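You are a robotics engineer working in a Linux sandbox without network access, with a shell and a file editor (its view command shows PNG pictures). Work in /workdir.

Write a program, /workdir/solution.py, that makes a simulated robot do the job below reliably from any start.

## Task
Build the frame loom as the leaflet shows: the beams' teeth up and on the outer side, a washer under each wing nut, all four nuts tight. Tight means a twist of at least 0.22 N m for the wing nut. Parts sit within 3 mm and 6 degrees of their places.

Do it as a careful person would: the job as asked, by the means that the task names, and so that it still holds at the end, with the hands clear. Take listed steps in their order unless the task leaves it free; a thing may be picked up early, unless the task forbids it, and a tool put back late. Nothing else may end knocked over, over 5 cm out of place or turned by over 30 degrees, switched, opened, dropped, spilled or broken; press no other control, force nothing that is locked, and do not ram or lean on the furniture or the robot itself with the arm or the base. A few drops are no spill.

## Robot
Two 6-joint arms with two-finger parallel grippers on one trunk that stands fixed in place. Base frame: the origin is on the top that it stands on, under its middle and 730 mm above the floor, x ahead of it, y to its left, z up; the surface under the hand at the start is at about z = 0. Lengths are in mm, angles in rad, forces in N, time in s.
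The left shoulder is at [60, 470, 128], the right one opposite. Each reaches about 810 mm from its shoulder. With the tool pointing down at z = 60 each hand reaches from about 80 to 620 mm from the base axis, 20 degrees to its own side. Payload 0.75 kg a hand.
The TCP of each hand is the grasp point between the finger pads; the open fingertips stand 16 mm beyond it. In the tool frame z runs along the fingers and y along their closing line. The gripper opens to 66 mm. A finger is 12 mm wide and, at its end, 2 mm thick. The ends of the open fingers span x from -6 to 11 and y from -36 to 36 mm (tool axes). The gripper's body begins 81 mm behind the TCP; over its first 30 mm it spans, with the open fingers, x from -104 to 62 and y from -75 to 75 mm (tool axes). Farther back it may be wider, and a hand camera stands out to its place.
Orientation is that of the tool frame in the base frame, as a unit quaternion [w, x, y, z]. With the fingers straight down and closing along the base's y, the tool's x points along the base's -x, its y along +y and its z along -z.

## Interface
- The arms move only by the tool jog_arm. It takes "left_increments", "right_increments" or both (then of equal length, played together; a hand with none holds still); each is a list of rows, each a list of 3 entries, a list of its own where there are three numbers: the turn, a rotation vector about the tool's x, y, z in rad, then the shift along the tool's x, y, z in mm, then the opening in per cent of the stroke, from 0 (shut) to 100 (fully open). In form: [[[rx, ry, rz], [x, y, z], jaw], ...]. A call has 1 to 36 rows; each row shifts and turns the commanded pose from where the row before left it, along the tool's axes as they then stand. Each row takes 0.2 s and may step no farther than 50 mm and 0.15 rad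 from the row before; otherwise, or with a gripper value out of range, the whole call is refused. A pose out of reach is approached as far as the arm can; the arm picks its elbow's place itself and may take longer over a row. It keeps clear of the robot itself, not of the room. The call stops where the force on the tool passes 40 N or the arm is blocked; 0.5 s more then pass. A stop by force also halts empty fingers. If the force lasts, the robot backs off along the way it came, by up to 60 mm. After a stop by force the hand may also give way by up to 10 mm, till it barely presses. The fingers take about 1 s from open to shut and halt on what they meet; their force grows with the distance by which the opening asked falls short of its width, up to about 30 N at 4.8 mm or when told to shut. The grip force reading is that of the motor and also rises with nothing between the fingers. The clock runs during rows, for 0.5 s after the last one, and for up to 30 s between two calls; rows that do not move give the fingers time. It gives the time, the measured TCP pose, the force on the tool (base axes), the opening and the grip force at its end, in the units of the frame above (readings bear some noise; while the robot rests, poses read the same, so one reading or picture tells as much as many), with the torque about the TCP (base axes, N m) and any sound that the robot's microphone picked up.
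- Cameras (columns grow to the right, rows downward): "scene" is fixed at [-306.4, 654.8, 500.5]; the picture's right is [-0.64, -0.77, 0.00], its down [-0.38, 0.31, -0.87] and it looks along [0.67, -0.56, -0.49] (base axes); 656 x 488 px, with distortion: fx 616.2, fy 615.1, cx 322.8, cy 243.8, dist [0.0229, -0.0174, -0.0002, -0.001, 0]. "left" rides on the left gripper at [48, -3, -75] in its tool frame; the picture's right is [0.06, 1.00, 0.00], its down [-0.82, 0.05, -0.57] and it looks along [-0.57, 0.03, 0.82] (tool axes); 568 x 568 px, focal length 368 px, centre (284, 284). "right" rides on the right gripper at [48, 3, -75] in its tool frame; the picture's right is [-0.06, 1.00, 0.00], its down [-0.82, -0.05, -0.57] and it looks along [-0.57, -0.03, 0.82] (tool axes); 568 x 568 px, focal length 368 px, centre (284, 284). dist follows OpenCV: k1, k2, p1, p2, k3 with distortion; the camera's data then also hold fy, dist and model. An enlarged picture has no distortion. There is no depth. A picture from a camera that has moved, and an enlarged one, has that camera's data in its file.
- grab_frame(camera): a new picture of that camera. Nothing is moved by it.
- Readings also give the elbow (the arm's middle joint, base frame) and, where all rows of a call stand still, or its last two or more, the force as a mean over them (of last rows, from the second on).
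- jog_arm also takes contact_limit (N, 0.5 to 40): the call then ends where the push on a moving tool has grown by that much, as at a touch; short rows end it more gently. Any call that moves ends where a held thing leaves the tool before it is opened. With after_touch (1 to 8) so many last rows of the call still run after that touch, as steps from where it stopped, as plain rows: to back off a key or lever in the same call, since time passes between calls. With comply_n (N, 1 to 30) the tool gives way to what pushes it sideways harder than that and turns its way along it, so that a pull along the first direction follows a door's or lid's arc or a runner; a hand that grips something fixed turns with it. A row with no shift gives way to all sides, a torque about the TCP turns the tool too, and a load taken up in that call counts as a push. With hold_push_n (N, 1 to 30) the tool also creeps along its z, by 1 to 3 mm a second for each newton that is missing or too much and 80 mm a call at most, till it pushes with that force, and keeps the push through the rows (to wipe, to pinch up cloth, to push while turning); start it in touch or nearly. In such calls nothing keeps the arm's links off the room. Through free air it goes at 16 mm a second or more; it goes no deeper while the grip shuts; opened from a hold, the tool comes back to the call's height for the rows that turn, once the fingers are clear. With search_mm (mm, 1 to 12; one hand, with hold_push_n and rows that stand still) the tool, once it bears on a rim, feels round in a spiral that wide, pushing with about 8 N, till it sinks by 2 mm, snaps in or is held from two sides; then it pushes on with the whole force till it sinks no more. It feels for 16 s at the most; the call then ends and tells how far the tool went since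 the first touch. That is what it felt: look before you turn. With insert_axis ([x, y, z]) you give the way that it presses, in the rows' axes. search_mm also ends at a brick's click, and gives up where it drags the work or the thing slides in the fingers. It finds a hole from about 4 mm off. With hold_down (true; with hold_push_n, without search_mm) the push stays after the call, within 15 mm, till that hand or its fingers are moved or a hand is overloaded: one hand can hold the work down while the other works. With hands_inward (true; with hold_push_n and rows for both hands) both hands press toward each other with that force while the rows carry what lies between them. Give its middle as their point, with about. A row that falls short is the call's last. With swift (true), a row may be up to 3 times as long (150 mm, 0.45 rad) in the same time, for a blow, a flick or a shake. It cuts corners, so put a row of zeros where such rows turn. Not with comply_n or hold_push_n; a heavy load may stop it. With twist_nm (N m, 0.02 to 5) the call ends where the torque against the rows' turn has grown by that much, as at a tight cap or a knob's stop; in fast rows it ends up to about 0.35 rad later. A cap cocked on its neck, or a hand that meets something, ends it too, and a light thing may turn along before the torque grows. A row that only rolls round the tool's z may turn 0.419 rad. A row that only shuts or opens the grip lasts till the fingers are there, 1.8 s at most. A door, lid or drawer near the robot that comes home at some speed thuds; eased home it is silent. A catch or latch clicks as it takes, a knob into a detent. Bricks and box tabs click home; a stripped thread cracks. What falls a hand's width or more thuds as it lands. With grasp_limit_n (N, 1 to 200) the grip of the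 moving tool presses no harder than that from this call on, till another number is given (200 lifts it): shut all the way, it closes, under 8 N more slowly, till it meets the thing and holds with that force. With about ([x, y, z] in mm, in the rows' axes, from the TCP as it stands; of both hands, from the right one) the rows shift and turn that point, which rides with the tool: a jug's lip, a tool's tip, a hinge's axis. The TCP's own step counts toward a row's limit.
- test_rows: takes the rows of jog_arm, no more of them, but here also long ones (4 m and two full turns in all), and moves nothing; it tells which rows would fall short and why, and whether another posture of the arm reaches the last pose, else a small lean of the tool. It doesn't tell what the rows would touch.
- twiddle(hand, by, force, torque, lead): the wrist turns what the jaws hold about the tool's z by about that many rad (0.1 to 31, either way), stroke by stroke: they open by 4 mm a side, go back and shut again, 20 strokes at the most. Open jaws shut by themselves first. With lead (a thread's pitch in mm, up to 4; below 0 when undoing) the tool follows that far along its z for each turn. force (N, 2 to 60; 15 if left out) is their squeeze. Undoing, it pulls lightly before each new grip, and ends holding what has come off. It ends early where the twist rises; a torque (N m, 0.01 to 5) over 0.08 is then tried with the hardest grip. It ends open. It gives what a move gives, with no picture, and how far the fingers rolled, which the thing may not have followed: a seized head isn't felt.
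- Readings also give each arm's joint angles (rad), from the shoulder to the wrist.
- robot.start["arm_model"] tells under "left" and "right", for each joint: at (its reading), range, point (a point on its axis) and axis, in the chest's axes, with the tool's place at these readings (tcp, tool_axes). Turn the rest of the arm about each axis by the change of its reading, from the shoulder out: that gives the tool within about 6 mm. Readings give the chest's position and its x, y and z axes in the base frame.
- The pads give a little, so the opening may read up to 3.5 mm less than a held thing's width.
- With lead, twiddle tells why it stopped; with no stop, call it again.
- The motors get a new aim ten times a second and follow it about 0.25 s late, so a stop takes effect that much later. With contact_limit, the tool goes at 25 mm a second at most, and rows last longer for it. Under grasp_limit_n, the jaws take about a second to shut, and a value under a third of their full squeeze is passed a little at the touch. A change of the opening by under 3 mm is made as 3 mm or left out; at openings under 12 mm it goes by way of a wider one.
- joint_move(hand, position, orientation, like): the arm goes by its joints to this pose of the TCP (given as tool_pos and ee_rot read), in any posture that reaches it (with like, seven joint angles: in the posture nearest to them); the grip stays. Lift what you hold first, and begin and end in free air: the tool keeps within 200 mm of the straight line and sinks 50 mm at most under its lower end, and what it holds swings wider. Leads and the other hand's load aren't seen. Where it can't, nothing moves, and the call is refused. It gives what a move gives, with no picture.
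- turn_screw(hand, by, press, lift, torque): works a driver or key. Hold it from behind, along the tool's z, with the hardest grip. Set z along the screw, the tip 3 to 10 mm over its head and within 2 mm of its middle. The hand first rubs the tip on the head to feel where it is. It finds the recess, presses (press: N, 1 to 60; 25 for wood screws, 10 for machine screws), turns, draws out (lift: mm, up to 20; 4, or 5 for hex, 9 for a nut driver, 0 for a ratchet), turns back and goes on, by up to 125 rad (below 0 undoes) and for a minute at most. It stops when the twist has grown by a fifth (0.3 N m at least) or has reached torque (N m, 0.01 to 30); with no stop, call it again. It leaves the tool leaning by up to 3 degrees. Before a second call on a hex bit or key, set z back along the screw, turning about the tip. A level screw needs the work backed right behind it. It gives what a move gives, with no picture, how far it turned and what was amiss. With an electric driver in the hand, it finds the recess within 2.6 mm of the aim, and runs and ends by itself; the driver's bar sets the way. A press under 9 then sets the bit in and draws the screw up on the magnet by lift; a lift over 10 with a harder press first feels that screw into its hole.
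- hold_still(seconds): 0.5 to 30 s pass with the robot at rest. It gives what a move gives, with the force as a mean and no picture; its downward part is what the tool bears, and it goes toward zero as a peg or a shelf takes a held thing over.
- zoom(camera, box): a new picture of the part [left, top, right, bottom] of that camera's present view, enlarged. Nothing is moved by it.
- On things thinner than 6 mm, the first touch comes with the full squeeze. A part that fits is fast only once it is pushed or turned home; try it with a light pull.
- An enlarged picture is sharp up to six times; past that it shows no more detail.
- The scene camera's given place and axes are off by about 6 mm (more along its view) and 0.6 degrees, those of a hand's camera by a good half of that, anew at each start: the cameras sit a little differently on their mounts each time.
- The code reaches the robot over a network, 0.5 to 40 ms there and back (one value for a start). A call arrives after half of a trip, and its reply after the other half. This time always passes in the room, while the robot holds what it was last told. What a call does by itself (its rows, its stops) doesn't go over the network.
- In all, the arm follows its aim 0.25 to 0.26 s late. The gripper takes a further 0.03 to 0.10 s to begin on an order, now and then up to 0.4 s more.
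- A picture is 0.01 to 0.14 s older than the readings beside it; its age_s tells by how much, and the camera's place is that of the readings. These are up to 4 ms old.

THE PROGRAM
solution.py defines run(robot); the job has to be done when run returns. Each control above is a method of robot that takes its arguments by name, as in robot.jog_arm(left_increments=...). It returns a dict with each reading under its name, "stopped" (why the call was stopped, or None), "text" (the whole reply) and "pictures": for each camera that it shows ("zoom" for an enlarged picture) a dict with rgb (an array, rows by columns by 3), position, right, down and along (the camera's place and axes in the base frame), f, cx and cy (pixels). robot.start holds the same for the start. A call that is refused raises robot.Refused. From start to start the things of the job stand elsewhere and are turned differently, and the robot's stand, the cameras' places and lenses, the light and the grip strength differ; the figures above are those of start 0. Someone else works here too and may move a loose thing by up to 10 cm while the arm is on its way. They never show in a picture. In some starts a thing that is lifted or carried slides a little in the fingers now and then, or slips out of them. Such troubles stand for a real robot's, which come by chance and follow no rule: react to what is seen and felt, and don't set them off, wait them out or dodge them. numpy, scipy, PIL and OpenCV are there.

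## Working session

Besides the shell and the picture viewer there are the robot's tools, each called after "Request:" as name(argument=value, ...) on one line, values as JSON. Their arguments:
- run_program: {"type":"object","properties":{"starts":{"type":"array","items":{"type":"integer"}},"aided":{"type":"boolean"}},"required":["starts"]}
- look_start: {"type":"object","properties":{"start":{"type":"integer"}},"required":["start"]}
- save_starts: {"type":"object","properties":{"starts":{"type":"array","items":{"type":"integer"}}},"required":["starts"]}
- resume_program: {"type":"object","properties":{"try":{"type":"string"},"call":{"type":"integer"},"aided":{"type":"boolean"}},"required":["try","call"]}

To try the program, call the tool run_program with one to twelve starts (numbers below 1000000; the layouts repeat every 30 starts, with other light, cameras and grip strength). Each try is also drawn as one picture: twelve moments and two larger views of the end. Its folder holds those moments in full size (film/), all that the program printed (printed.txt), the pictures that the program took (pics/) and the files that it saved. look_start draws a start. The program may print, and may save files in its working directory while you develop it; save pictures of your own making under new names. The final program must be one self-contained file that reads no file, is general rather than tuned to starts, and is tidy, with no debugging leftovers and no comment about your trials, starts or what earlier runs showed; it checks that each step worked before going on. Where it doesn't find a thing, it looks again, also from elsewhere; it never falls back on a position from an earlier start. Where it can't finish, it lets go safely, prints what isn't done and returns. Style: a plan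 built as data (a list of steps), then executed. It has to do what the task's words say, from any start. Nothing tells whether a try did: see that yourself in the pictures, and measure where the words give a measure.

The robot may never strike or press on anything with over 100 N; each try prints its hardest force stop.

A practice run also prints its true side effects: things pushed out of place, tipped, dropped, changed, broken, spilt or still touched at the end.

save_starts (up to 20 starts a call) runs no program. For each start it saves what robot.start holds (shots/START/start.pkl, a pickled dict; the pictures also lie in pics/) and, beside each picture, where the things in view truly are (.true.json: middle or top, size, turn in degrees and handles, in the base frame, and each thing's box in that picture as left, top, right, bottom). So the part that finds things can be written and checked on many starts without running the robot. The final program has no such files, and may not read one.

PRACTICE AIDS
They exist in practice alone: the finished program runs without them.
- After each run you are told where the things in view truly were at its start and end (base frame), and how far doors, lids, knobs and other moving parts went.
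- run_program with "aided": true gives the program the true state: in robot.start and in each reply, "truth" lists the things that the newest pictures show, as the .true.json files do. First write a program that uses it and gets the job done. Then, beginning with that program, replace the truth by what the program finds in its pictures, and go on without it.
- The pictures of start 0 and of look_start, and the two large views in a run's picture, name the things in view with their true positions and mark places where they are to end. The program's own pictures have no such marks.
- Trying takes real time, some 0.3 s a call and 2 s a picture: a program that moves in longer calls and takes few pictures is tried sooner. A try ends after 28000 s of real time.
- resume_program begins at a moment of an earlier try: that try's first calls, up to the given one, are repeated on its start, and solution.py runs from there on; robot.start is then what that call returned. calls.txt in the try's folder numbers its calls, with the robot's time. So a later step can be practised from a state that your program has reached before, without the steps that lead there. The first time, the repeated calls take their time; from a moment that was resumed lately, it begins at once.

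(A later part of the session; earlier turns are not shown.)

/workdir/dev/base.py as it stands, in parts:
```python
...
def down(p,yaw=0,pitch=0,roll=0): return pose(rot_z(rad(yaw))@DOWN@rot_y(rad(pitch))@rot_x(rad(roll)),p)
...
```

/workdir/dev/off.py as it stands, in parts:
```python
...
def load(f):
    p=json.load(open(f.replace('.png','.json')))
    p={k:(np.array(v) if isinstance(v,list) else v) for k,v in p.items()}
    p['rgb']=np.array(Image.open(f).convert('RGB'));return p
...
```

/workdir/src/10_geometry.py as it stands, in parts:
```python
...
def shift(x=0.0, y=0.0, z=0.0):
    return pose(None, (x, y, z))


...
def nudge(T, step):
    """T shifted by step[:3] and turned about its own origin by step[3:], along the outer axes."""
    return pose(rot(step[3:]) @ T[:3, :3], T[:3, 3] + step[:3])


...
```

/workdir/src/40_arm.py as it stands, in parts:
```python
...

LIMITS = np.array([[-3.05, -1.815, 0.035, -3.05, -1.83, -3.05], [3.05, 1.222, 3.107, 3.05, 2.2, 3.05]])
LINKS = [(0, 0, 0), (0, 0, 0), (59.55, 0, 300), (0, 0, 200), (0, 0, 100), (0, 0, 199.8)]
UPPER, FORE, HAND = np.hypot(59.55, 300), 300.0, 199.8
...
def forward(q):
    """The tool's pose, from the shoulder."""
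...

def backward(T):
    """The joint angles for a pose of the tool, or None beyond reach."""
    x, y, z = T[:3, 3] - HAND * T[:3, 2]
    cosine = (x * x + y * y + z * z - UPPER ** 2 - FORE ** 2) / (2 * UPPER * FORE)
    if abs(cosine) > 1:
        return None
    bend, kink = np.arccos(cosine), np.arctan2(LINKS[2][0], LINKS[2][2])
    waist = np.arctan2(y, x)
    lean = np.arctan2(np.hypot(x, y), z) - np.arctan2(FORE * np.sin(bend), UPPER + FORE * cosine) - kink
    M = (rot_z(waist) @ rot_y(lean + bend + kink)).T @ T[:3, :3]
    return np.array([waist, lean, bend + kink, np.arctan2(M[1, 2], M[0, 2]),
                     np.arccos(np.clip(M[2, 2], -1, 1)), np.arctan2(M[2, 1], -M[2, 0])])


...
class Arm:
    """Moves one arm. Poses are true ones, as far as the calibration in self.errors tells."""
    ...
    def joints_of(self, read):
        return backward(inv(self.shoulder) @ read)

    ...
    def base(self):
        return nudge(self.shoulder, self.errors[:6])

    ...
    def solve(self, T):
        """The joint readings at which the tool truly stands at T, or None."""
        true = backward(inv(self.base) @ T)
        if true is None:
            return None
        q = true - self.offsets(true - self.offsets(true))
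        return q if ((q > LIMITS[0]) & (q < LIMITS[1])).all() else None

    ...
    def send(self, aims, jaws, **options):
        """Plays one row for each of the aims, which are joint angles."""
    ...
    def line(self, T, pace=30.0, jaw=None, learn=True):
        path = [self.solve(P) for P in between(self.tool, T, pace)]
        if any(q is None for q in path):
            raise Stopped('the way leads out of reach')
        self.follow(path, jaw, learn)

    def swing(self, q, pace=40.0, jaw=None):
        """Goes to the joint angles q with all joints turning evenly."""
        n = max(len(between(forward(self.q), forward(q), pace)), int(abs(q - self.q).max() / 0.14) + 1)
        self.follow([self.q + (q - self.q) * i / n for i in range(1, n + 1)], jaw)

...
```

Request:
run_program(starts=[6,12,22])

```text
start 6: the program crashed; ended at 284 s after 255 calls; force stops 0; side effects: none; picture: runs/010_start6/film.png
truly, at the start (base frame, mm): loom frame middle [353.0, 128.0, 23.0], turned -96.0 degrees; warp beam middle [372.0, 321.0, 12.0], turned -90.0 degrees; warp beam middle [390.0, 371.0, 12.0], turned -90.0 degrees; washer middle [344.0, -129.0, 17.0], turned 87.0 degrees; washer middle [388.0, -132.0, 17.0], turned 87.0 degrees; washer middle [431.0, -134.0, 17.0], turned 87.0 degrees; washer middle [475.0, -136.0, 17.0], turned 87.0 degrees; heddle block middle [225.0, -263.0, 20.0], turned -5.0 degrees; heddle block middle [254.0, -83.0, 20.0], turned -156.0 degrees; heddle bar middle [462.0, 443.0, 12.0], turned 89.0 degrees; lease stick middle [116.0, 188.0, 5.0], turned -152.0 degrees; wing nut middle [146.0, -10.0, 7.0], turned 76.0 degrees; wing nut middle [185.0, 51.0, 7.0], turned -80.0 degrees; wing nut middle [299.0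, -242.0, 7.0], turned 53.0 degrees; wing nut middle [363.0, -271.0, 7.0], turned 160.0 degrees; parts board middle [408.0, -165.0, 8.0], turned -93.0 degrees
truly, at the end (base frame, mm): loom frame middle [353.0, 128.0, 23.0], turned -96.0 degrees; warp beam middle [372.0, 321.0, 12.0], turned -90.0 degrees; warp beam middle [390.0, 371.0, 12.0], turned -90.0 degrees; washer middle [344.0, -129.0, 17.0], turned 87.0 degrees; washer middle [388.0, -132.0, 17.0], turned 87.0 degrees; heddle block middle [225.0, -263.0, 20.0], turned -5.0 degrees; heddle block middle [254.0, -83.0, 20.0], turned -156.0 degrees; heddle bar middle [462.0, 443.0, 12.0], turned 89.0 degrees; lease stick middle [116.0, 188.0, 5.0], turned -152.0 degrees; wing nut middle [146.0, -10.0, 7.0], turned 76.0 degrees; wing nut middle [185.0, 51.0, 7.0], turned -80.0 degrees; wing nut middle [299.0, -242.0, 7.0], turned 53.0 degrees; parts board middle [408.0, -165.0, 8.0], turned -93.0 degrees; leaflet middle [623.0, 116.0, 133.0], turned -91.0 degrees
truly, parts that move: kit box lid flap turns from 90 (shut) to 0 (open) degrees: 0 at the start, 0 to 0 on the way, 0 at the end; kit box left lid wing turns from 90 (shut) to 0 (open) degrees: 0 at the start, 0 to 0 on the way, 0 at the end
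9/0.7 1.0,0.3,5.1/1.1 -0.3,-0.4,1.0/0.2 1.5,-0.3,0.3/0.6 -0.9,0.3,-1.0/0.4 | 1.1,-0.1,1.9 -0.5,-0.4,-0.3 0.5,0.8,-0.0 -0.4,1.0,0.2
r536  0.4,-0.2,-0.3/0.2 -0.5,-0.1,-0.6/0.4 0.7,1.1,-0.2/0.4 1.1,-0.2,0.7/0.2 1.0,-0.3,-0.0/0.2 -0.8,-0.3,-0.2/0.6 | 0.9,0.4,3.2 -0.9,0.3,-1.6 -1.4,-1.6,-0.7 -0.4,1.2,-3.2
r365  -0.8,-0.5,0.9/0.2 -0.3,-0.4,-1.2/0.2 -0.8,0.3,-1.1/0.3 0.1,0.3,1.3/0.2 2.4,0.5,0.8/0.7 -0.6,-0.4,0.4/0.3 | -0.8,-0.1,0.3 -0.1,0.0,-1.2 0.4,0.0,-0.6 0.2,0.1,0.3
r293  -0.3,0.3,-0.5/0.3 -0.1,-0.2,-0.6/0.4 -0.3,0.6,-0.8/0.4 0.5,0.5,0.8/0.6 1.5,-2.1,2.7/0.5 1.2,-1.4,1.9/0.4 | -0.8,0.4,0.1 -0.2,0.3,-0.8 0.1,0.0,0.7 0.5,0.7,-0.4
r534  0.8,1.4,-1.6/0.2 1.2,1.8,-1.1/0.6 0.1,-1.4,2.1/0.4 -1.1,-0.9,-0.8/0.3 -0.3,-0.2,-0.3/0.0 1.0,-1.3,-0.2/0.4 | -0.9,0.9,4.6 -0.5,0.9,4.4 -0.6,1.2,-2.2 -0.1,-0.5,-0.2
r292  -0.3,0.4,-0.0/0.4 -0.1,-1.0,-0.6/0.4 -0.6,-1.0,-0.5/0.4 -0.3,0.8,-0.1/0.6 0.3,0.6,0.3/0.4 0.6,-0.8,0.2/0.3 | 0.8,-0.9,0.9 0.3,0.7,0.0 -0.6,-0.3,0.4 0.6,-0.2,0.6
r392  -0.6,-0.5,-1.1/0.4 -2.1,0.6,-1.7/0.5 -0.1,-0.3,-1.0/0.1 0.3,0.2,-0.2/0.2 1.4,0.2,1.8/0.3 0.5,0.0,-0.9/0.1 | 0.4,-0.2,1.7 -0.0,-0.2,-0.8 -0.2,-1.5,-0.6 -0.4,-0.4,-0.5
r328  0.2,-0.6,0.3/0.2 0.0,-0.2,0.1/0.3 -0.3,1.6,-0.5/0.6 0.0,0.2,0.2/0.3 1.1,0.2,0.3/0.5 -0.6,-0.2,-0.9/0.2 | 0.4,-1.6,0.9 -0.5,-1.5,1.1 -0.4,0.8,-0.3 0.6,1.0,-0.9
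skip
skip
skip
right share 0.92 pred err [15.43  2.95 -4.33 -1.13 -1.23  0.54] res [0.]
skip
right share 0.91 pred err [-5.74  1.61  1.56 -0.34  0.25  0.05] res [0.4 0.4]
Traceback (most recent call last):
  File "solution.py", line 28, in run
    if not go(a,aimed(a,P,dist,head+yaw,pitch,roll,160),100): print('skip');continue
           ~~^^^^^^^^^^^^^^^^^^^^^^^^^^^^^^^^^^^^^^^^^^^^^^^
  File "solution.py", line 21, in go
    a.swing(H);a.line(T);a.grip(a.jaw);return True
    ~~~~~~~^^^
  File "/workdir/src/40_arm.py", line 157, in swing
    self.follow([self.q + (q - self.q) * i / n for i in range(1, n + 1)], jaw)
    ~~~~~~~~~~~^^^^^^^^^^^^^^^^^^^^^^^^^^^^^^^^^^^^^^^^^^^^^^^^^^^^^^^^^^^^^^^
  File "/workdir/src/40_arm.py", line 143, in follow
    band = self.friction(self.q)
  File "/workdir/src/40_arm.py", line 110, in friction
    load = (np.sin(q[1] + 0.2) + np.sin(q[1] + q[2])) / 2
                   ~^^^
TypeError: 'NoneType' object is not subscriptable

start 12: the program ran to its end; ended at 633 s after 556 calls; force stops 0; side effects: none; picture: runs/010_start12/film.png
truly, at the start (base frame, mm): loom frame middle [374.0, 100.0, 23.0], turned -94.0 degrees; warp beam middle [401.0, 311.0, 12.0], turned -92.0 degrees; warp beam middle [370.0, 376.0, 12.0], turned -92.0 degrees; washer middle [358.0, -116.0, 17.0], turned 92.0 degrees; washer middle [402.0, -114.0, 17.0], turned 92.0 degrees; washer middle [446.0, -113.0, 17.0], turned 92.0 degrees; washer middle [490.0, -112.0, 17.0], turned 92.0 degrees; heddle block middle [153.0, -4.0, 20.0], turned 31.0 degrees; heddle block middle [235.0, -208.0, 20.0], turned 98.0 degrees; heddle bar middle [304.0, 441.0, 12.0], turned -84.0 degrees; lease stick middle [192.0, 217.0, 5.0], turned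 8.0 degrees; wing nut middle [175.0, -91.0, 7.0], turned -167.0 degrees; wing nut middle [357.0, -257.0, 7.0], turned 99.0 degrees; wing nut middle [523.0, -161.0, 7.0], turned -174.0 degrees; wing nut middle [186.0, -159.0, 7.0], turned 156.0 degrees; parts board middle [425.0, -146.0, 8.0], turned -88.0 degrees
truly, at the end (base frame, mm): loom frame middle [374.0, 100.0, 23.0], turned -94.0 degrees; warp beam middle [311.0, 308.0, 12.0], turned -92.0 degrees; warp beam middle [370.0, 376.0, 12.0], turned -92.0 degrees; washer middle [358.0, -116.0, 17.0], turned 92.0 degrees; washer middle [402.0, -114.0, 17.0], turned 92.0 degrees; washer middle [446.0, -113.0, 17.0], turned 92.0 degrees; washer middle [490.0, -112.0, 17.0], turned 92.0 degrees; heddle block middle [153.0, -4.0, 20.0], turned 31.0 degrees; heddle block middle [235.0, -208.0, 20.0], turned 98.0 degrees; heddle bar middle [304.0, 441.0, 12.0], turned -84.0 degrees; lease stick middle [192.0, 217.0, 5.0], turned 8.0 degrees; wing nut middle [175.0, -91.0, 7.0], turned -167.0 degrees; wing nut middle [357.0, -257.0, 7.0], turned 99.0 degrees; wing nut middle [523.0, -161.0, 7.0], turned -174.0 degrees; wing nut middle [186.0, -159.0, 7.0], turned 156.0 degrees; leaflet middle [626.0, 91.0, 133.0], turned -90.0 degrees
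truly, parts that move: kit box lid flap turns from 90 (shut) to 0 (open) degrees: 0 at the start, 0 to 0 on the way, 0 at the end; kit box left lid wing turns from 90 (shut) to 0 (open) degrees: 0 at the start, 0 to 0 on the way, 0 at the end
1,0.4
r401  -0.1,0.5,0.3/0.3 0.0,0.0,-1.3/0.1 1.2,-1.0,0.9/0.2 1.0,-1.6,0.9/0.4 0.0,0.7,-0.0/0.4 -0.2,-0.1,0.1/0.1 | -0.4,0.2,0.1 -0.1,0.1,1.4 -0.2,-1.0,-0.2 -0.1,0.2,-0.6
r328  -0.2,-0.2,-0.2/0.3 -0.6,0.5,-0.2/0.3 -0.8,0.2,-0.1/0.2 -0.5,0.1,-0.1/0.1 1.5,-1.5,-0.1/0.5 0.3,-0.5,-0.4/0.2 | -1.0,0.5,1.1 0.4,-0.7,-0.1 -0.4,-0.0,-0.2 -0.4,-0.3,-0.2
r519  -0.2,-0.4,-0.9/0.4 -0.4,-0.3,-1.8/0.3 -0.6,-0.3,-1.3/0.5 1.2,-0.2,0.6/0.3 -0.6,0.2,-0.8/0.1 -1.0,0.4,-0.5/0.2 | 2.0,0.8,3.2 -0.5,0.0,-1.3 0.4,-0.6,-0.8 -1.1,-0.1,-0.4
skip
skip
skip
right share 0.92 pred err [ -1.08 -12.09   3.19  -2.51  -2.9    2.99] res [0.]
skip
right share 0.90 pred err [ 0.88 -0.24 -2.2   0.24 -0.06 -0.02] res [0.7 0.6]
right share 0.96 pred err [ 1.54  3.    0.7  -0.19  0.67  0.18] res [0.8 1.  1.4]
right share 0.94 pred err [ 1.96  0.4  -0.58  0.19 -0.42 -0.05] res [1.6 1.2 1.8 1.3]
skip
right share 0.90 pred err [ 0.01  0.18  0.02  0.02 -0.15 -0.02] res [1.5 1.2 2.4 1.4 1.2]
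right [ 7.92 -1.12 -2.98] [ 0.46  0.5  -0.1  -0.31  0.1  -0.46  3.02 -0.25  1.76] [-2.39  2.27  5.67] [ 0.31  0.07 -0.   -0.19  0.06 -0.01] [377.96 104.22   0.  ] -93.22808331036822
r523  0.1,0.9,3.1/0.3 -0.5,0.8,0.8/0.3 -0.0,0.0,-2.6/0.3 -1.0,-1.7,-2.6/0.8 0.8,0.9,-0.8/0.5 0.2,0.4,2.0/0.4 | 0.2,-0.7,1.4 -0.5,-0.7,-1.5 0.2,-0.1,0.7 -1.5,-1.4,-4.0
r386  0.0,0.4,-0.9/0.1 -1.2,1.6,-0.7/0.5 0.9,-0.3,-0.3/0.3 0.7,-0.4,-0.1/0.3 -0.8,-1.9,0.5/0.5 -0.1,0.7,0.3/0.1 | 1.1,1.5,1.9 0.2,0.0,-0.1 -0.6,-0.0,-0.4 -0.9,-1.5,0.2
r452  -0.2,2.2,-0.2/0.6 -1.7,0.8,-2.4/0.4 1.0,-0.1,1.0/0.2 1.6,-1.0,1.1/0.6 0.3,1.0,1.1/0.6 -0.4,1.3,-1.2/0.4 | 0.5,-1.0,0.6 -0.8,-1.2,-1.8 -0.7,0.3,-0.2 -0.4,0.6,-1.6
r314  0.1,0.3,-0.3/0.3 -1.6,0.8,-1.3/0.6 -0.1,0.1,0.8/0.2 0.9,0.1,1.2/0.3 0.6,-0.2,0.2/0.1 0.2,-0.4,-0.7/0.3 | -0.2,-0.5,-0.6 -0.1,-0.4,2.2 0.1,1.1,-0.2 -0.7,0.1,-0.5
r525  0.1,-0.4,-0.7/0.2 -1.1,-0.3,-5.1/0.7 1.0,0.4,0.9/0.3 0.8,0.9,0.5/0.3 -0.7,-0.4,-3.3/0.2 -0.9,-0.6,1.1/0.4 | 0.7,2.2,3.6 0.0,0.2,-0.2 0.4,-0.1,-0.4 -0.0,-0.7,-3.3
r388  -2.0,1.3,0.1/0.5 -0.4,0.2,-1.7/0.2 0.4,-0.2,0.2/0.1 1.5,-0.0,2.4/0.6 0.5,-0.8,0.4/0.3 -0.4,-1.3,-0.4/0.5 | -0.5,-0.2,-1.4 -0.9,-0.1,-0.8 0.6,0.7,0.0 0.1,-0.0,1.4
r482  -0.3,-0.2,-0.7/0.2 -0.8,-0.1,-1.4/0.2 -0.1,0.9,1.0/0.5 -0.8,-0.1,1.3/0.5 0.1,-1.6,-2.3/0.5 1.8,1.1,1.4/0.2 | 1.3,0.1,0.3 0.6,-0.0,2.3 -0.1,-0.0,-0.8 -0.4,-0.2,-0.6
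r436  1.3,-1.0,1.3/0.3 -0.8,-0.0,-1.0/0.3 -0.3,-0.2,-0.3/0.2 -0.5,-0.5,0.3/0.1 -0.1,0.4,-4.2/0.8 1.3,0.6,-0.2/0.2 | -0.5,-0.5,1.3 0.4,-0.2,0.4 0.4,0.8,-0.5 -0.0,-0.0,-0.1
clock 632.8

start 22: the program ran to its end; ended at 629 s after 562 calls; force stops 0; side effects: none; picture: runs/010_start22/film.png
truly, at the start (base frame, mm): loom frame middle [378.0, 88.0, 23.0], turned -84.0 degrees; warp beam middle [360.0, 301.0, 12.0], turned -92.0 degrees; warp beam middle [371.0, 372.0, 12.0], turned -91.0 degrees; washer middle [344.0, -128.0, 17.0], turned 90.0 degrees; washer middle [388.0, -128.0, 17.0], turned 90.0 degrees; washer middle [432.0, -128.0, 17.0], turned 90.0 degrees; washer middle [476.0, -128.0, 17.0], turned 90.0 degrees; heddle block middle [114.0, 22.0, 20.0], turned 138.0 degrees; heddle block middle [253.0, -277.0, 20.0], turned -115.0 degrees; heddle bar middle [361.0, 460.0, 12.0], turned -105.0 degrees; lease stick middle [148.0, 225.0, 5.0], turned -35.0 degrees; wing nut middle [239.0, 72.0, 7.0], turned 90.0 degrees; wing nut middle [454.0, -268.0, 7.0], turned -155.0 degrees; wing nut middle [303.0, -142.0, 7.0], turned -3.0 degrees; wing nut middle [354.0, -222.0, 15.0], turned -122.0 degrees; parts board middle [410.0, -160.0, 8.0], turned -90.0 degrees
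truly, at the end (base frame, mm): loom frame middle [378.0, 88.0, 23.0], turned -84.0 degrees; warp beam middle [360.0, 301.0, 12.0], turned -92.0 degrees; warp beam middle [371.0, 372.0, 12.0], turned -91.0 degrees; washer middle [344.0, -128.0, 17.0], turned 90.0 degrees; washer middle [388.0, -128.0, 17.0], turned 90.0 degrees; washer middle [432.0, -128.0, 17.0], turned 90.0 degrees; washer middle [476.0, -128.0, 17.0], turned 90.0 degrees; heddle block middle [114.0, 22.0, 20.0], turned 138.0 degrees; heddle block middle [253.0, -277.0, 20.0], turned -115.0 degrees; heddle bar middle [361.0, 460.0, 12.0], turned -105.0 degrees; lease stick middle [148.0, 225.0, 5.0], turned -35.0 degrees; wing nut middle [239.0, 72.0, 7.0], turned 90.0 degrees; wing nut middle [454.0, -268.0, 7.0], turned -155.0 degrees; wing nut middle [303.0, -142.0, 7.0], turned -3.0 degrees; wing nut middle [354.0, -222.0, 15.0], turned -122.0 degrees; leaflet middle [615.0, 117.0, 133.0], turned -90.0 degrees
truly, parts that move: kit box lid flap turns from 90 (shut) to 0 (open) degrees: 0 at the start, 0 to 0 on the way, 0 at the end; kit box left lid wing turns from 90 (shut) to 0 (open) degrees: 0 at the start, 0 to 0 on the way, 0 at the end; kit box lid turns from 90 (shut) to 0 (open) degrees: 0 at the start, 0 to 0 on the way, 0 at the end; kit box right lid wing turns from 90 (shut) to 0 (open) degrees: 0 at the start, 0 to 0 on the way, 0 at the end
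.2 0.8,1.1,0.2 0.4,-1.0,-0.6 -0.8,-1.1,-0.5
r389  -0.9,0.1,1.8/0.4 -0.3,0.2,-1.3/0.2 0.3,0.9,0.6/0.4 0.6,0.9,0.5/0.3 -0.5,-0.3,-0.5/0.3 -0.7,-0.4,-0.5/0.3 | -0.4,-1.5,1.2 -1.7,0.9,-1.3 -0.4,1.2,0.2 -0.6,-0.5,-0.9
r517  -0.1,-0.8,-1.2/0.2 0.5,0.6,-3.6/0.2 0.1,0.7,3.2/0.0 0.7,-0.1,2.5/0.4 -0.8,0.9,-3.4/0.5 1.2,0.4,-1.7/0.2 | 0.5,-0.7,1.5 0.2,-1.0,3.2 -1.3,-1.5,-1.6 -0.4,1.0,-0.6
r297  -2.0,1.1,-1.1/0.3 -1.5,1.5,-2.0/0.6 0.9,-0.9,1.3/0.4 1.0,-1.0,-0.0/0.1 -2.7,3.0,-4.6/0.8 -0.2,0.2,0.4/0.2 | 0.2,-0.7,0.6 -0.0,0.2,0.4 0.8,0.7,-0.9 0.1,0.4,-0.8
skip
skip
skip
right share 0.90 pred err [-8.86  7.31  3.58  1.57 -3.07  2.7 ] res [0.1]
skip
right share 0.91 pred err [ 4.22 -1.83 -1.49  0.34 -0.24 -0.06] res [0.5 0.7]
right share 0.97 pred err [-0.51 -0.89 -0.77 -0.01  1.09  0.06] res [1.9 1.5 2. ]
right share 0.97 pred err [-0.79 -0.66 -0.91  0.69  0.1  -0.05] res [2.1 1.1 2.2 1.9]
skip
right share 0.84 pred err [-0.09 -0.07  0.22 -0.14  0.   -0.1 ] res [2.  1.4 2.4 1.8 1.5]
right [20.73  1.15 -3.23] [-0.36  0.35 -0.02 -0.05 -0.23 -0.72  1.14  2.91  2.34] [ 1.68  1.47 -1.7 ] [ 0.15  0.34  0.01 -0.03  0.07  0.29] [387.91  92.21   0.  ] -83.75329191704623
r387  -2.0,0.5,-1.1/0.3 -0.9,0.5,-2.2/0.5 -0.4,0.4,-1.5/0.4 0.5,-0.3,0.8/0.3 -0.6,-1.1,-0.2/0.5 -0.4,-0.1,-3.8/0.8 | 0.7,1.8,-0.7 -0.5,0.1,-0.2 0.7,-0.6,-0.0 -0.3,0.2,-0.7
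r487  -0.2,-0.1,0.6/0.4 -0.5,0.8,-2.1/0.3 0.1,2.1,-0.0/0.7 1.6,-0.0,-0.1/0.4 0.6,-1.3,0.6/0.3 -0.1,0.4,0.6/0.5 | -0.5,0.7,0.3 -0.6,0.9,0.4 0.2,0.3,-0.0 -0.7,0.1,0.6
r387  -0.1,-0.4,-1.7/0.4 -1.0,-0.1,-1.8/0.6 1.1,0.4,1.7/0.3 0.6,-0.2,0.1/0.3 0.5,-0.1,0.0/0.4 -0.4,1.0,0.7/0.4 | 1.1,1.3,0.7 -0.4,0.2,-0.2 0.2,-1.7,-1.2 -0.7,0.6,-0.4
r503  0.9,0.1,-1.1/0.2 -1.6,-0.1,-0.9/0.5 0.4,-0.2,-0.5/0.2 0.5,-0.0,0.8/0.1 0.5,0.4,0.5/0.3 -1.1,0.2,0.3/0.3 | -0.1,-0.6,0.6 0.4,0.5,-0.2 0.4,0.5,-0.2 0.1,0.6,2.3
r302  0.7,0.6,-1.0/0.6 -0.0,0.5,-0.7/0.2 0.2,-0.3,-0.9/0.2 -0.1,0.0,0.1/0.1 0.5,0.6,0.1/0.2 -1.1,0.1,0.2/0.6 | 1.3,0.9,0.6 0.8,0.3,1.0 -0.1,-0.1,0.1 -0.8,-0.5,0.5
r451  0.4,-0.4,0.1/0.2 0.2,-0.3,-1.3/0.2 -1.1,1.0,-1.4/0.2 0.7,1.4,2.1/0.3 0.4,0.8,0.9/0.2 0.5,-1.4,-0.1/0.4 | -0.3,0.5,1.0 0.3,0.5,0.1 -0.6,-1.6,-0.2 0.3,1.1,-0.1
r465  0.6,-0.4,-0.5/0.2 0.1,1.0,-0.3/0.7 1.5,0.8,1.0/0.3 0.7,0.7,0.8/0.6 -0.6,-0.6,-0.4/0.3 -0.2,-0.2,-0.3/0.3 | -1.1,0.3,-1.9 -1.6,0.2,-0.3 1.1,1.8,0.6 -1.9,0.9,-2.1
r441  0.4,-0.1,-0.2/0.3 0.1,-0.7,-1.3/0.1 0.0,0.4,0.5/0.3 1.0,0.3,1.1/0.4 -0.8,-1.3,-1.3/0.4 -1.9,0.2,-0.4/0.6 | 1.3,0.8,2.1 0.5,-0.4,1.1 0.1,-0.3,0.8 0.2,1.0,0.2
clock 629.3
```

```bash
cd /workdir; python - <<'E'
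s=open('src/40_arm.py').read()
s=s.replace('''def backward(T):
    """The joint angles for a pose of the tool, or None beyond reach."""''','''def backward(T):
    """The joint angles for a pose of the tool; beyond reach the elbow is straight."""''')
s=s.replace('''    cosine = (x * x + y * y + z * z - UPPER ** 2 - FORE ** 2) / (2 * UPPER * FORE)
    if abs(cosine) > 1:
        return None
''','''    cosine = np.clip((x * x + y * y + z * z - UPPER ** 2 - FORE ** 2) / (2 * UPPER * FORE), -1, 1)
''')
s=s.replace('''        if true is None:
            return None
''','')
s=s.replace("LIMITS = np.array([[-3.05, -1.815, 0.035, -3.05, -1.83, -3.05], [3.05, 1.222, 3.107, 3.05, 2.2, 3.05]])","LIMITS = np.array([[-2.5, -1.6, 0.5, -1.9, 0.12, -3.0], [2.5, 1.2, 3.0, 1.9, 2.15, 3.0]])")
open('src/40_arm.py','w').write(s)
E
cp solution.py dev/x010.py; grep -h "^left" runs/010_start{6,12,22}/printed.txt | cut -c1-200
cat > solution.py <<'E'
exec(open('/workdir/dev/base.py').read())
def run(robot):
    st=int(os.getcwd().split('start')[-1]);rng=np.random.default_rng(st)
    a=Arm(robot,'left');b=Arm(robot,'right');b.swing(b.solve(down((260,-430,230),10)));out=[]
    for i in range(24):
        ang=rng.uniform(-.9,-.2);r=rng.uniform(300,530);p=a.shoulder[:3,3]+[r*np.cos(ang),r*np.sin(ang),0];p[2]=100;p[0]=min(p[0],450)
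        T=down(p,deg(ang)+rng.uniform(-60,60));a.swing(a.solve(shift(z=50)@T));a.line(shift(z=20)@T);a.line(T,8);mode=i%6;E=[gap(T,a.tool)];Q=[(a.q,a.aim)]
        for k in range(8):
            e=gap(a.tool,T);C=a.shoulder@forward(a.aim);n=1
            if mode==0: step=e*[.6,.6,.5,.3,.3,.3]
            if mode==1: step=e*[1,1,.5,0,0,0]
            if mode==2:
                w=np.cross(C[:3,2],e[:3])/HAND*.8;step=np.r_[np.cross(w,C[:3,2]*HAND),w]
            if mode==3: step=e*0
            if mode==4: step=e*[.6,.6,0,0,0,0];n=3
            if mode==5: step=e*[.6,.6,0,0,0,0]+[0,0,-1.5,0,0,0];T=shift(z=-1.5)@T
            q=a.joints_of(nudge(C,step));a.send([q]*n,[66]*n);E.append(gap(T,a.tool));Q.append((a.q,a.aim))
        out.append(dict(mode=mode,E=np.array(E),Q=np.array(Q),r=r))
    pickle.dump(out,open('out.pkl','wb'))
E
```

```text
left share 0.83 pred err [10.95 10.46  8.09  2.24 -2.4  -0.58] res [0.]
left share 0.93 pred err [ 2.43  1.55 -0.63  0.07 -0.02 -0.13] res [0.2 0.1]
left share 0.94 pred err [-5.59  0.46  0.42  0.27  0.23 -0.1 ] res [0.5 0.5 0.7]
left share 0.88 pred err [-0.21  0.53  2.17 -0.06  0.01  0.12] res [0.9 0.7 1.2 0.7]
left share 0.90 pred err [-0.13  0.33 -0.22  0.08 -0.05  0.  ] res [0.9 0.9 1.1 1.  0.6]
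left share 0.92 pred err [-0.37 -0.42  0.28 -0.18 -0.01 -0.03] res [0.6 1.4 1.2 1.3 0.6 1.1]
left share 0.94 pred err [ 0.2  -0.15 -0.24 -0.17  0.01  0.  ] res [0.5 1.5 1.3 1.4 0.7 1.1 1. ]
left share 0.88 pred err [-0.24  0.11 -0.04  0.08  0.22 -0.09] res [0.7 1.1 1.4 1.9 1.  1.5 1.5 2.7]
left share 0.94 pred err [ 0.03 -0.48 -0.38  0.11 -0.09  0.02] res [1.1 1.4 1.4 1.7 1.2 1.7 1.4 3.  2.9]
left share 0.91 pred err [-0.01 -0.16  0.08 -0.03  0.01  0.02] res [1.  1.4 1.4 1.8 1.3 1.5 1.3 3.1 2.9 0.7]
left [-0.02 -0.01 -1.97] [-0.28 -0.19  0.07  0.22  0.18  0.1  -3.47  0.08 -0.87] [-3.91 -1.18  6.24] [ 0.22 -0.09  0.    0.1  -0.19  0.12] [348.18 120.46   0.  ] -96.56308514355923
left share 0.95 pred err [ 4.3  -3.45  6.79 -0.03 -0.46  1.85] res [0.]
left share 0.95 pred err [-3.21  1.49  0.15 -0.17 -0.37 -0.08] res [0.1 0.3]
left share 0.92 pred err [-2.8   2.75  2.81  0.22 -0.43  0.14] res [1.1 0.9 0.5]
left share 0.94 pred err [-0.8   0.12  0.09  0.21  0.1  -0.04] res [1.6 1.2 1.1 0.5]
left share 0.94 pred err [-0.89 -0.6   0.45 -0.14 -0.14 -0.07] res [2.5 1.1 1.9 1.1 1.1]
left share 0.95 pred err [-0.05 -0.13 -0.81 -0.04 -0.26  0.04] res [2.6 0.9 2.1 1.3 1.  2.1]
left share 0.94 pred err [-0.24  0.25 -0.23  0.06  0.28 -0.05] res [2.2 1.4 2.7 1.4 1.4 2.1 2.7]
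left share 0.95 pred err [-0.21 -0.25 -0.01  0.1  -0.08  0.02] res [2.5 1.5 2.7 1.2 1.2 2.1 2.9 2.1]
left share 0.91 pred err [ 0.26  0.13 -0.11 -0.07  0.01 -0.  ] res [2.5 1.5 2.6 1.1 1.4 2.1 3.  2.3 1.3]
left [-0.06 -0.03 -1.54] [ 0.09  0.68  0.17  0.52 -0.27 -0.71  0.25  0.84  1.84] [ 0.03 -1.33  6.72] [-0.06  0.06  0.02 -0.09  0.25  0.02] [377.96 104.22   0.  ] -93.22808331036822
left share 0.95 pred err [-2.57  7.68  7.81  0.12  2.58 -1.29] res [0.]
left share 0.98 pred err [-4.15 -2.62  0.84  0.16 -0.35  0.02] res [0.5 0.5]
left share 0.93 pred err [-2.46  2.37  0.57  0.18 -0.38  0.14] res [1.5 1.2 0.5]
left share 0.95 pred err [-1.09  0.18  0.31  0.1   0.06 -0.02] res [2.  1.2 1.3 1.3]
left share 0.95 pred err [-0.74 -0.47  0.25 -0.18 -0.05 -0.02] res [2.8 1.  1.7 1.2 1. ]
left share 0.97 pred err [ 0.23  0.03 -0.39  0.07 -0.12  0.02] res [2.9 0.8 1.7 1.4 0.8 1.2]
left share 0.92 pred err [ 0.17  0.15 -0.29 -0.03  0.26 -0.06] res [2.6 1.1 2.3 1.4 1.3 1.3 2.1]
left share 0.98 pred err [-0.02 -0.11 -0.3   0.15 -0.17  0.02] res [2.6 1.3 1.8 2.  1.2 1.2 2.6 2.9]
left share 0.92 pred err [ 0.47 -0.09 -0.11 -0.05 -0.01 -0.02] res [2.6 1.3 1.8 1.9 1.6 1.3 2.7 3.  1.8]
left [ 0.01  0.03 -1.82] [ 0.35  0.27  0.06  0.19 -0.53 -0.01  1.03 -1.93 -1.17] [-3.29 -1.38  3.29] [-0.07  0.16  0.    0.06  0.14  0.02] [387.91  92.21   0.  ] -83.75329191704623
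```

Request:
run_program(starts=[6,12,22])

```text
start 6: the program ran to its end; ended at 249 s after 265 calls; force stops 0; side effects: none; picture: runs/011_start6/film.png
truly, at the start (base frame, mm): loom frame middle [353.0, 128.0, 23.0], turned -96.0 degrees; warp beam middle [372.0, 321.0, 12.0], turned -90.0 degrees; warp beam middle [390.0, 371.0, 12.0], turned -90.0 degrees; washer middle [344.0, -129.0, 17.0], turned 87.0 degrees; washer middle [388.0, -132.0, 17.0], turned 87.0 degrees; washer middle [431.0, -134.0, 17.0], turned 87.0 degrees; washer middle [475.0, -136.0, 17.0], turned 87.0 degrees; heddle block middle [225.0, -263.0, 20.0], turned -5.0 degrees; heddle block middle [254.0, -83.0, 20.0], turned -156.0 degrees; heddle bar middle [462.0, 443.0, 12.0], turned 89.0 degrees; lease stick middle [116.0, 188.0, 5.0], turned -152.0 degrees; wing nut middle [146.0, -10.0, 7.0], turned 76.0 degrees; wing nut middle [185.0, 51.0, 7.0], turned -80.0 degrees; wing nut middle [299.0, -242.0, 7.0], turned 53.0 degrees; wing nut middle [363.0, -271.0, 7.0], turned 160.0 degrees; parts board middle [408.0, -165.0, 8.0], turned -93.0 degrees
truly, at the end (base frame, mm): loom frame middle [353.0, 128.0, 23.0], turned -96.0 degrees; warp beam middle [372.0, 321.0, 12.0], turned -90.0 degrees; warp beam middle [390.0, 371.0, 12.0], turned -90.0 degrees; washer middle [344.0, -129.0, 17.0], turned 87.0 degrees; washer middle [388.0, -132.0, 17.0], turned 87.0 degrees; washer middle [431.0, -134.0, 17.0], turned 87.0 degrees; washer middle [475.0, -136.0, 17.0], turned 87.0 degrees; heddle block middle [225.0, -263.0, 20.0], turned -5.0 degrees; heddle block middle [254.0, -83.0, 20.0], turned -156.0 degrees; heddle bar middle [462.0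, 443.0, 12.0], turned 89.0 degrees; lease stick middle [116.0, 188.0, 5.0], turned -152.0 degrees; wing nut middle [146.0, -10.0, 7.0], turned 76.0 degrees; wing nut middle [185.0, 51.0, 7.0], turned -80.0 degrees; wing nut middle [299.0, -242.0, 7.0], turned 53.0 degrees; wing nut middle [363.0, -271.0, 7.0], turned 160.0 degrees; kit box left lid wing middle [259.0, -546.0, 2.0], turned to 0.0 degrees (shut 90.0, open 0.0)
truly, parts that move: kit box lid flap turns from 90 (shut) to 0 (open) degrees: 0 at the start, 0 to 0 on the way, 0 at the end; kit box left lid wing turns from 90 (shut) to 0 (open) degrees: 0 at the start, 0 to 0 on the way, 0 at the end

start 12: the program ran to its end; ended at 251 s after 265 calls; force stops 0; side effects: none; picture: runs/011_start12/film.png
truly, at the start (base frame, mm): loom frame middle [374.0, 100.0, 23.0], turned -94.0 degrees; warp beam middle [401.0, 311.0, 12.0], turned -92.0 degrees; warp beam middle [370.0, 376.0, 12.0], turned -92.0 degrees; washer middle [358.0, -116.0, 17.0], turned 92.0 degrees; washer middle [402.0, -114.0, 17.0], turned 92.0 degrees; washer middle [446.0, -113.0, 17.0], turned 92.0 degrees; washer middle [490.0, -112.0, 17.0], turned 92.0 degrees; heddle block middle [153.0, -4.0, 20.0], turned 31.0 degrees; heddle block middle [235.0, -208.0, 20.0], turned 98.0 degrees; heddle bar middle [304.0, 441.0, 12.0], turned -84.0 degrees; lease stick middle [192.0, 217.0, 5.0], turned 8.0 degrees; wing nut middle [175.0, -91.0, 7.0], turned -167.0 degrees; wing nut middle [357.0, -257.0, 7.0], turned 99.0 degrees; wing nut middle [523.0, -161.0, 7.0], turned -174.0 degrees; wing nut middle [186.0, -159.0, 7.0], turned 156.0 degrees; parts board middle [425.0, -146.0, 8.0], turned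 -88.0 degrees
truly, at the end (base frame, mm): loom frame middle [374.0, 100.0, 23.0], turned -94.0 degrees; warp beam middle [401.0, 311.0, 12.0], turned -92.0 degrees; warp beam middle [370.0, 376.0, 12.0], turned -92.0 degrees; washer middle [358.0, -116.0, 17.0], turned 92.0 degrees; washer middle [402.0, -114.0, 17.0], turned 92.0 degrees; washer middle [446.0, -113.0, 17.0], turned 92.0 degrees; washer middle [490.0, -112.0, 17.0], turned 92.0 degrees; heddle block middle [153.0, -4.0, 20.0], turned 31.0 degrees; heddle block middle [235.0, -208.0, 20.0], turned 98.0 degrees; heddle bar middle [304.0, 441.0, 12.0], turned -84.0 degrees; lease stick middle [192.0, 217.0, 5.0], turned 8.0 degrees; wing nut middle [175.0, -91.0, 7.0], turned -167.0 degrees; wing nut middle [357.0, -257.0, 7.0], turned 99.0 degrees; wing nut middle [523.0, -161.0, 7.0], turned -174.0 degrees; wing nut middle [186.0, -159.0, 7.0], turned 156.0 degrees; kit box lid flap middle [370.0, -458.0, 2.0], turned to 0.0 degrees (shut 90.0, open 0.0)
truly, parts that move: kit box lid flap turns from 90 (shut) to 0 (open) degrees: 0 at the start, 0 to 0 on the way, 0 at the end

start 22: the program ran to its end; ended at 252 s after 265 calls; force stops 0; side effects: none; picture: runs/011_start22/film.png
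truly, at the start (base frame, mm): loom frame middle [378.0, 88.0, 23.0], turned -84.0 degrees; warp beam middle [360.0, 301.0, 12.0], turned -92.0 degrees; warp beam middle [371.0, 372.0, 12.0], turned -91.0 degrees; washer middle [344.0, -128.0, 17.0], turned 90.0 degrees; washer middle [388.0, -128.0, 17.0], turned 90.0 degrees; washer middle [432.0, -128.0, 17.0], turned 90.0 degrees; washer middle [476.0, -128.0, 17.0], turned 90.0 degrees; heddle block middle [114.0, 22.0, 20.0], turned 138.0 degrees; heddle block middle [253.0, -277.0, 20.0], turned -115.0 degrees; heddle bar middle [361.0, 460.0, 12.0], turned -105.0 degrees; lease stick middle [148.0, 225.0, 5.0], turned -35.0 degrees; wing nut middle [239.0, 72.0, 7.0], turned 90.0 degrees; wing nut middle [454.0, -268.0, 7.0], turned -155.0 degrees; wing nut middle [303.0, -142.0, 7.0], turned -3.0 degrees; wing nut middle [354.0, -222.0, 15.0], turned -122.0 degrees; parts board middle [410.0, -160.0, 8.0], turned -90.0 degrees
truly, at the end (base frame, mm): loom frame middle [378.0, 88.0, 23.0], turned -84.0 degrees; warp beam middle [360.0, 301.0, 12.0], turned -92.0 degrees; warp beam middle [371.0, 372.0, 12.0], turned -91.0 degrees; washer middle [344.0, -128.0, 17.0], turned 90.0 degrees; washer middle [388.0, -128.0, 17.0], turned 90.0 degrees; washer middle [432.0, -128.0, 17.0], turned 90.0 degrees; washer middle [476.0, -128.0, 17.0], turned 90.0 degrees; heddle block middle [114.0, 22.0, 20.0], turned 138.0 degrees; heddle block middle [253.0, -277.0, 20.0], turned -115.0 degrees; heddle bar middle [361.0, 460.0, 12.0], turned -105.0 degrees; lease stick middle [148.0, 225.0, 5.0], turned -35.0 degrees; wing nut middle [239.0, 72.0, 7.0], turned 90.0 degrees; wing nut middle [454.0, -268.0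, 7.0], turned -155.0 degrees; wing nut middle [303.0, -142.0, 7.0], turned -3.0 degrees; wing nut middle [354.0, -222.0, 15.0], turned -122.0 degrees; kit box left lid wing middle [260.0, -546.0, 2.0], turned to 0.0 degrees (shut 90.0, open 0.0)
truly, parts that move: kit box lid flap turns from 90 (shut) to 0 (open) degrees: 0 at the start, 0 to 0 on the way, 0 at the end; kit box left lid wing turns from 90 (shut) to 0 (open) degrees: 0 at the start, 0 to 0 on the way, 0 at the end
```

```bash
cd /workdir; cat > dev/t15.py <<'E'
exec(open('/workdir/dev/base.py').read())
out=sum((pickle.load(open(f,'rb')) for f in sorted(glob.glob('runs/011*/out.pkl'))),[])
for m in range(6):
    E=np.array([o['E'] for o in out if o['mode']==m])
    print(m,'lat',np.sqrt((E[...,:2]**2).sum(-1).mean(0)),'z',np.sqrt((E[...,2]**2).mean(0)),'rot',deg(np.sqrt((E[...,3:]**2).sum(-1).mean(0)))[[0,4,8]])
for m in (3,2,5):
  for o in [o for o in out if o['mode']==m][:2]:
    print(m,o['r']);print(np.c_[o['E'][:,:3],deg(o['Q'][:,0]-o['Q'][0,0]),deg(o['Q'][:,1]-o['Q'][0,0])])
E
python dev/t15.py
```

```text
0 lat [1.36 1.13 1.46 1.56 1.23 1.1  1.21 1.47 1.5 ] z [0.74 1.73 1.98 2.   1.82 1.77 1.82 1.54 1.29] rot [0.27 0.53 0.49]
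1 lat [1.19 1.17 1.44 0.95 1.14 1.37 1.01 0.72 0.78] z [0.95 1.7  2.61 2.02 1.62 1.47 1.04 0.89 0.86] rot [0.33 0.68 0.84]
2 lat [1.17 0.79 0.64 0.73 0.84 1.04 0.81 0.63 0.65] z [0.87 1.53 1.96 2.43 2.7  2.84 2.93 3.07 3.31] rot [0.33 0.59 0.63]
3 lat [1.12 1.15 1.21 1.27 1.33 1.37 1.36 1.41 1.46] z [1.55 1.78 1.94 2.03 2.11 2.22 2.31 2.41 2.52] rot [0.38 0.37 0.4 ]
4 lat [1.43 1.41 1.48 1.38 1.11 0.93 0.93 0.84 0.82] z [1.82 2.35 3.09 3.36 3.73 4.03 4.45 4.5  4.59] rot [0.35 0.5  0.65]
5 lat [1.   0.85 0.9  0.89 0.98 0.92 0.77 1.05 1.02] z [1.09 1.42 1.51 1.34 1.16 1.3  1.19 1.69 1.84] rot [0.41 0.43 0.56]
3 300.65021740292264
[[-1.08 -1.05 -2.4   0.    0.    0.    0.    0.    0.   -0.13  0.54  0.17  0.45  0.16 -0.3 ]
 [-1.18 -1.05 -2.6  -0.01  0.    0.04  0.   -0.04 -0.01 -0.13  0.54  0.17  0.45  0.16 -0.3 ]
 [-1.38 -1.05 -2.7  -0.    0.05  0.01 -0.03  0.05  0.12 -0.13  0.54  0.17  0.45  0.16 -0.3 ]
 [-1.48 -1.05 -2.8  -0.01  0.04  0.04 -0.03  0.03  0.12 -0.13  0.54  0.17  0.45  0.16 -0.3 ]
 [-1.68 -1.25 -3.1  -0.06  0.04  0.1  -0.03 -0.03  0.07 -0.13  0.54  0.17  0.45  0.16 -0.3 ]
 [-1.68 -1.25 -3.1  -0.06  0.04  0.1  -0.03 -0.03  0.07 -0.13  0.54  0.17  0.45  0.16 -0.3 ]
 [-1.78 -1.25 -3.2  -0.06  0.03  0.13 -0.03 -0.05  0.06 -0.13  0.54  0.17  0.45  0.16 -0.3 ]
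 [-1.88 -1.25 -3.3  -0.05  0.1   0.09 -0.05  0.04  0.08 -0.13  0.54  0.17  0.45  0.16 -0.3 ]
 [-1.98 -1.25 -3.4  -0.06  0.09  0.12 -0.05  0.02  0.08 -0.13  0.54  0.17  0.45  0.16 -0.3 ]]
3 393.8626476528764
[[-0.03 -1.01 -2.1   0.    0.    0.    0.    0.    0.    0.14  0.25  0.46  0.88 -0.28 -0.49]
 [-0.03 -1.01 -2.4   0.    0.02  0.03  0.   -0.05 -0.    0.14  0.25  0.46  0.88 -0.28 -0.49]
 [-0.13 -0.91 -2.5   0.01  0.01  0.07  0.   -0.08  0.01  0.14  0.25  0.46  0.88 -0.28 -0.49]
 [-0.33 -0.91 -2.5   0.   -0.03  0.12  0.   -0.09  0.    0.14  0.25  0.46  0.88 -0.28 -0.49]
 [-0.33 -0.81 -2.6   0.02 -0.02  0.14  0.   -0.11  0.02  0.14  0.25  0.46  0.88 -0.28 -0.49]
 [-0.43 -0.81 -2.8   0.07 -0.02  0.17 -0.12 -0.13  0.11  0.14  0.25  0.46  0.88 -0.28 -0.49]
 [-0.53 -0.71 -2.9   0.07  0.04  0.11 -0.1  -0.02  0.11  0.14  0.25  0.46  0.88 -0.28 -0.49]
 [-0.53 -0.61 -3.    0.08  0.04  0.13 -0.1  -0.04  0.12  0.14  0.25  0.46  0.88 -0.28 -0.49]
 [-0.63 -0.41 -3.2   0.11  0.03  0.19 -0.1  -0.09 -0.01  0.14  0.25  0.46  0.88 -0.28 -0.49]]
2 326.46825788839294
[[ 0.55  0.1   0.2   0.    0.    0.    0.    0.    0.    0.37  0.41  0.54  0.53 -0.28  0.41]
 [ 0.45  0.1   0.   -0.01  0.    0.04 -0.   -0.04 -0.01  0.37  0.41  0.54  0.45 -0.18  0.45]
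 [ 0.05  0.2  -0.6  -0.02 -0.02  0.19 -0.   -0.17 -0.02  0.37  0.41  0.54  0.38 -0.09  0.48]
 [-0.95  0.8  -1.7  -0.01 -0.03  0.44  0.03 -0.25 -0.03  0.37  0.41  0.54  0.33 -0.1   0.5 ]
 [-1.35  0.5  -2.2   0.05  0.04  0.46 -0.22 -0.22  0.15  0.37  0.41  0.54  0.25 -0.37  0.53]
 [ 0.15 -0.2  -2.2   0.04  0.08  0.41 -0.21 -0.63  0.24  0.37  0.41  0.54  0.28 -0.69  0.52]
 [ 0.15 -0.1  -2.3   0.05  0.08  0.43 -0.21 -0.65  0.25  0.37  0.41  0.54  0.31 -0.64  0.51]
 [ 0.15 -0.1  -2.4   0.05  0.09  0.45 -0.21 -0.67  0.25  0.37  0.41  0.54  0.32 -0.6   0.5 ]
 [ 0.05  0.4  -2.5   0.12  0.04  0.52 -0.21 -0.7   0.33  0.37  0.41  0.54  0.33 -0.55  0.5 ]]
2 515.4401087337008
[[ 0.34  1.22 -1.2   0.    0.    0.    0.    0.    0.   -0.15 -0.19  0.88 -0.13 -0.26 -0.36]
 [-0.16  1.32 -1.5  -0.01 -0.01  0.07 -0.06  0.03 -0.25 -0.15 -0.19  0.88 -0.38 -0.42 -0.32]
 [-0.46  1.22 -1.9  -0.02  0.06  0.04 -0.13  0.1  -0.25 -0.15 -0.19  0.88 -0.55 -0.67 -0.29]
 [ 0.14 -0.98 -1.9  -0.02  0.05  0.06 -0.42 -0.52 -0.2  -0.15 -0.19  0.88 -0.66 -0.95 -0.28]
 [-0.06 -0.58 -3.    0.02  0.06  0.24 -0.48 -0.62 -0.15 -0.15 -0.19  0.88 -0.54 -0.77 -0.3 ]
 [-1.76  0.92 -3.5  -0.03  0.02  0.41 -0.45 -0.17 -0.21 -0.15 -0.19  0.88 -0.45 -0.68 -0.31]
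 [-0.06 -0.88 -3.3  -0.03  0.05  0.33 -0.42 -0.78 -0.21 -0.15 -0.19  0.88 -0.29 -1.11 -0.34]
 [ 0.14  0.22 -3.6  -0.02  0.13  0.24 -0.19 -0.5  -0.24 -0.15 -0.19  0.88 -0.15 -0.97 -0.36]
 [ 0.14  0.22 -3.6  -0.02  0.13  0.24 -0.19 -0.5  -0.24 -0.15 -0.19  0.88 -0.21 -0.99 -0.35]]
5 407.6737159170972
[[-1.15 -0.24 -0.2   0.    0.    0.    0.    0.    0.   -0.17  0.63  0.29  0.18  0.04  0.45]
 [-1.05 -0.24 -0.9   0.05  0.21  0.14 -0.08 -0.27  0.08 -0.1   0.83  0.32  0.18 -0.19  0.52]
 [-0.35 -0.84 -2.1  -0.01  0.61  0.12  0.01 -0.57  0.1  -0.03  1.01  0.36  0.18 -0.41  0.58]
 [-0.65 -0.84 -1.5   0.04  0.63  0.27 -0.17 -0.73  0.44  0.05  1.1   0.54  0.18 -0.68  0.65]
 [-0.05 -1.24 -0.5   0.01  0.74  0.22 -0.08 -0.87  0.38  0.13  1.22  0.68  0.18 -0.93  0.74]
 [-0.35 -0.84 -0.6   0.03  0.77  0.5  -0.08 -1.19  0.51  0.22  1.26  0.92  0.19 -1.22  0.83]
 [-0.25 -0.84 -0.3   0.04  0.87  0.6  -0.08 -1.39  0.63  0.3   1.35  1.1   0.19 -1.49  0.9 ]
 [ 0.15 -1.14 -0.6   0.03  1.09  0.66 -0.08 -1.66  0.63  0.37  1.44  1.28  0.19 -1.76  0.97]
 [-0.05 -0.24 -1.2   0.12  1.13  1.03 -0.08 -2.08  0.74  0.45  1.47  1.54  0.19 -2.06  1.04]]
5 330.9008995786303
[[ 0.34  1.04 -0.4   0.    0.    0.    0.    0.    0.    0.44  0.44  0.66 -0.   -0.54  0.26]
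 [ 0.84  0.84 -0.6  -0.01  0.17  0.15  0.08 -0.41 -0.04  0.34  0.62  0.76 -0.01 -0.82  0.16]
 [ 1.24  0.84 -0.8   0.04  0.37  0.27  0.08 -0.73  0.01  0.22  0.75  0.92 -0.01 -1.11  0.03]
 [ 1.24  0.84 -1.    0.04  0.51  0.45  0.08 -1.06  0.01  0.07  0.84  1.12 -0.01 -1.41 -0.12]
 [ 1.24  0.54 -1.    0.    0.68  0.57  0.08 -1.34 -0.03 -0.08  0.94  1.32 -0.01 -1.7  -0.26]
 [ 0.84  1.04 -1.    0.02  0.7   0.86  0.08 -1.65 -0.01 -0.21  1.03  1.54 -0.02 -2.01 -0.39]
 [ 0.64  0.24 -1.2  -0.11  0.92  0.96  0.07 -1.97 -0.14 -0.35  1.17  1.68 -0.02 -2.3  -0.53]
 [ 0.74 -0.06 -1.3  -0.13  1.11  1.06  0.07 -2.26 -0.16 -0.42  1.28  1.87 -0.02 -2.6  -0.59]
 [ 0.14  0.04 -1.2  -0.19  1.15  1.32  0.07 -2.56 -0.22 -0.46  1.36  2.1  -0.02 -2.9  -0.64]]
```

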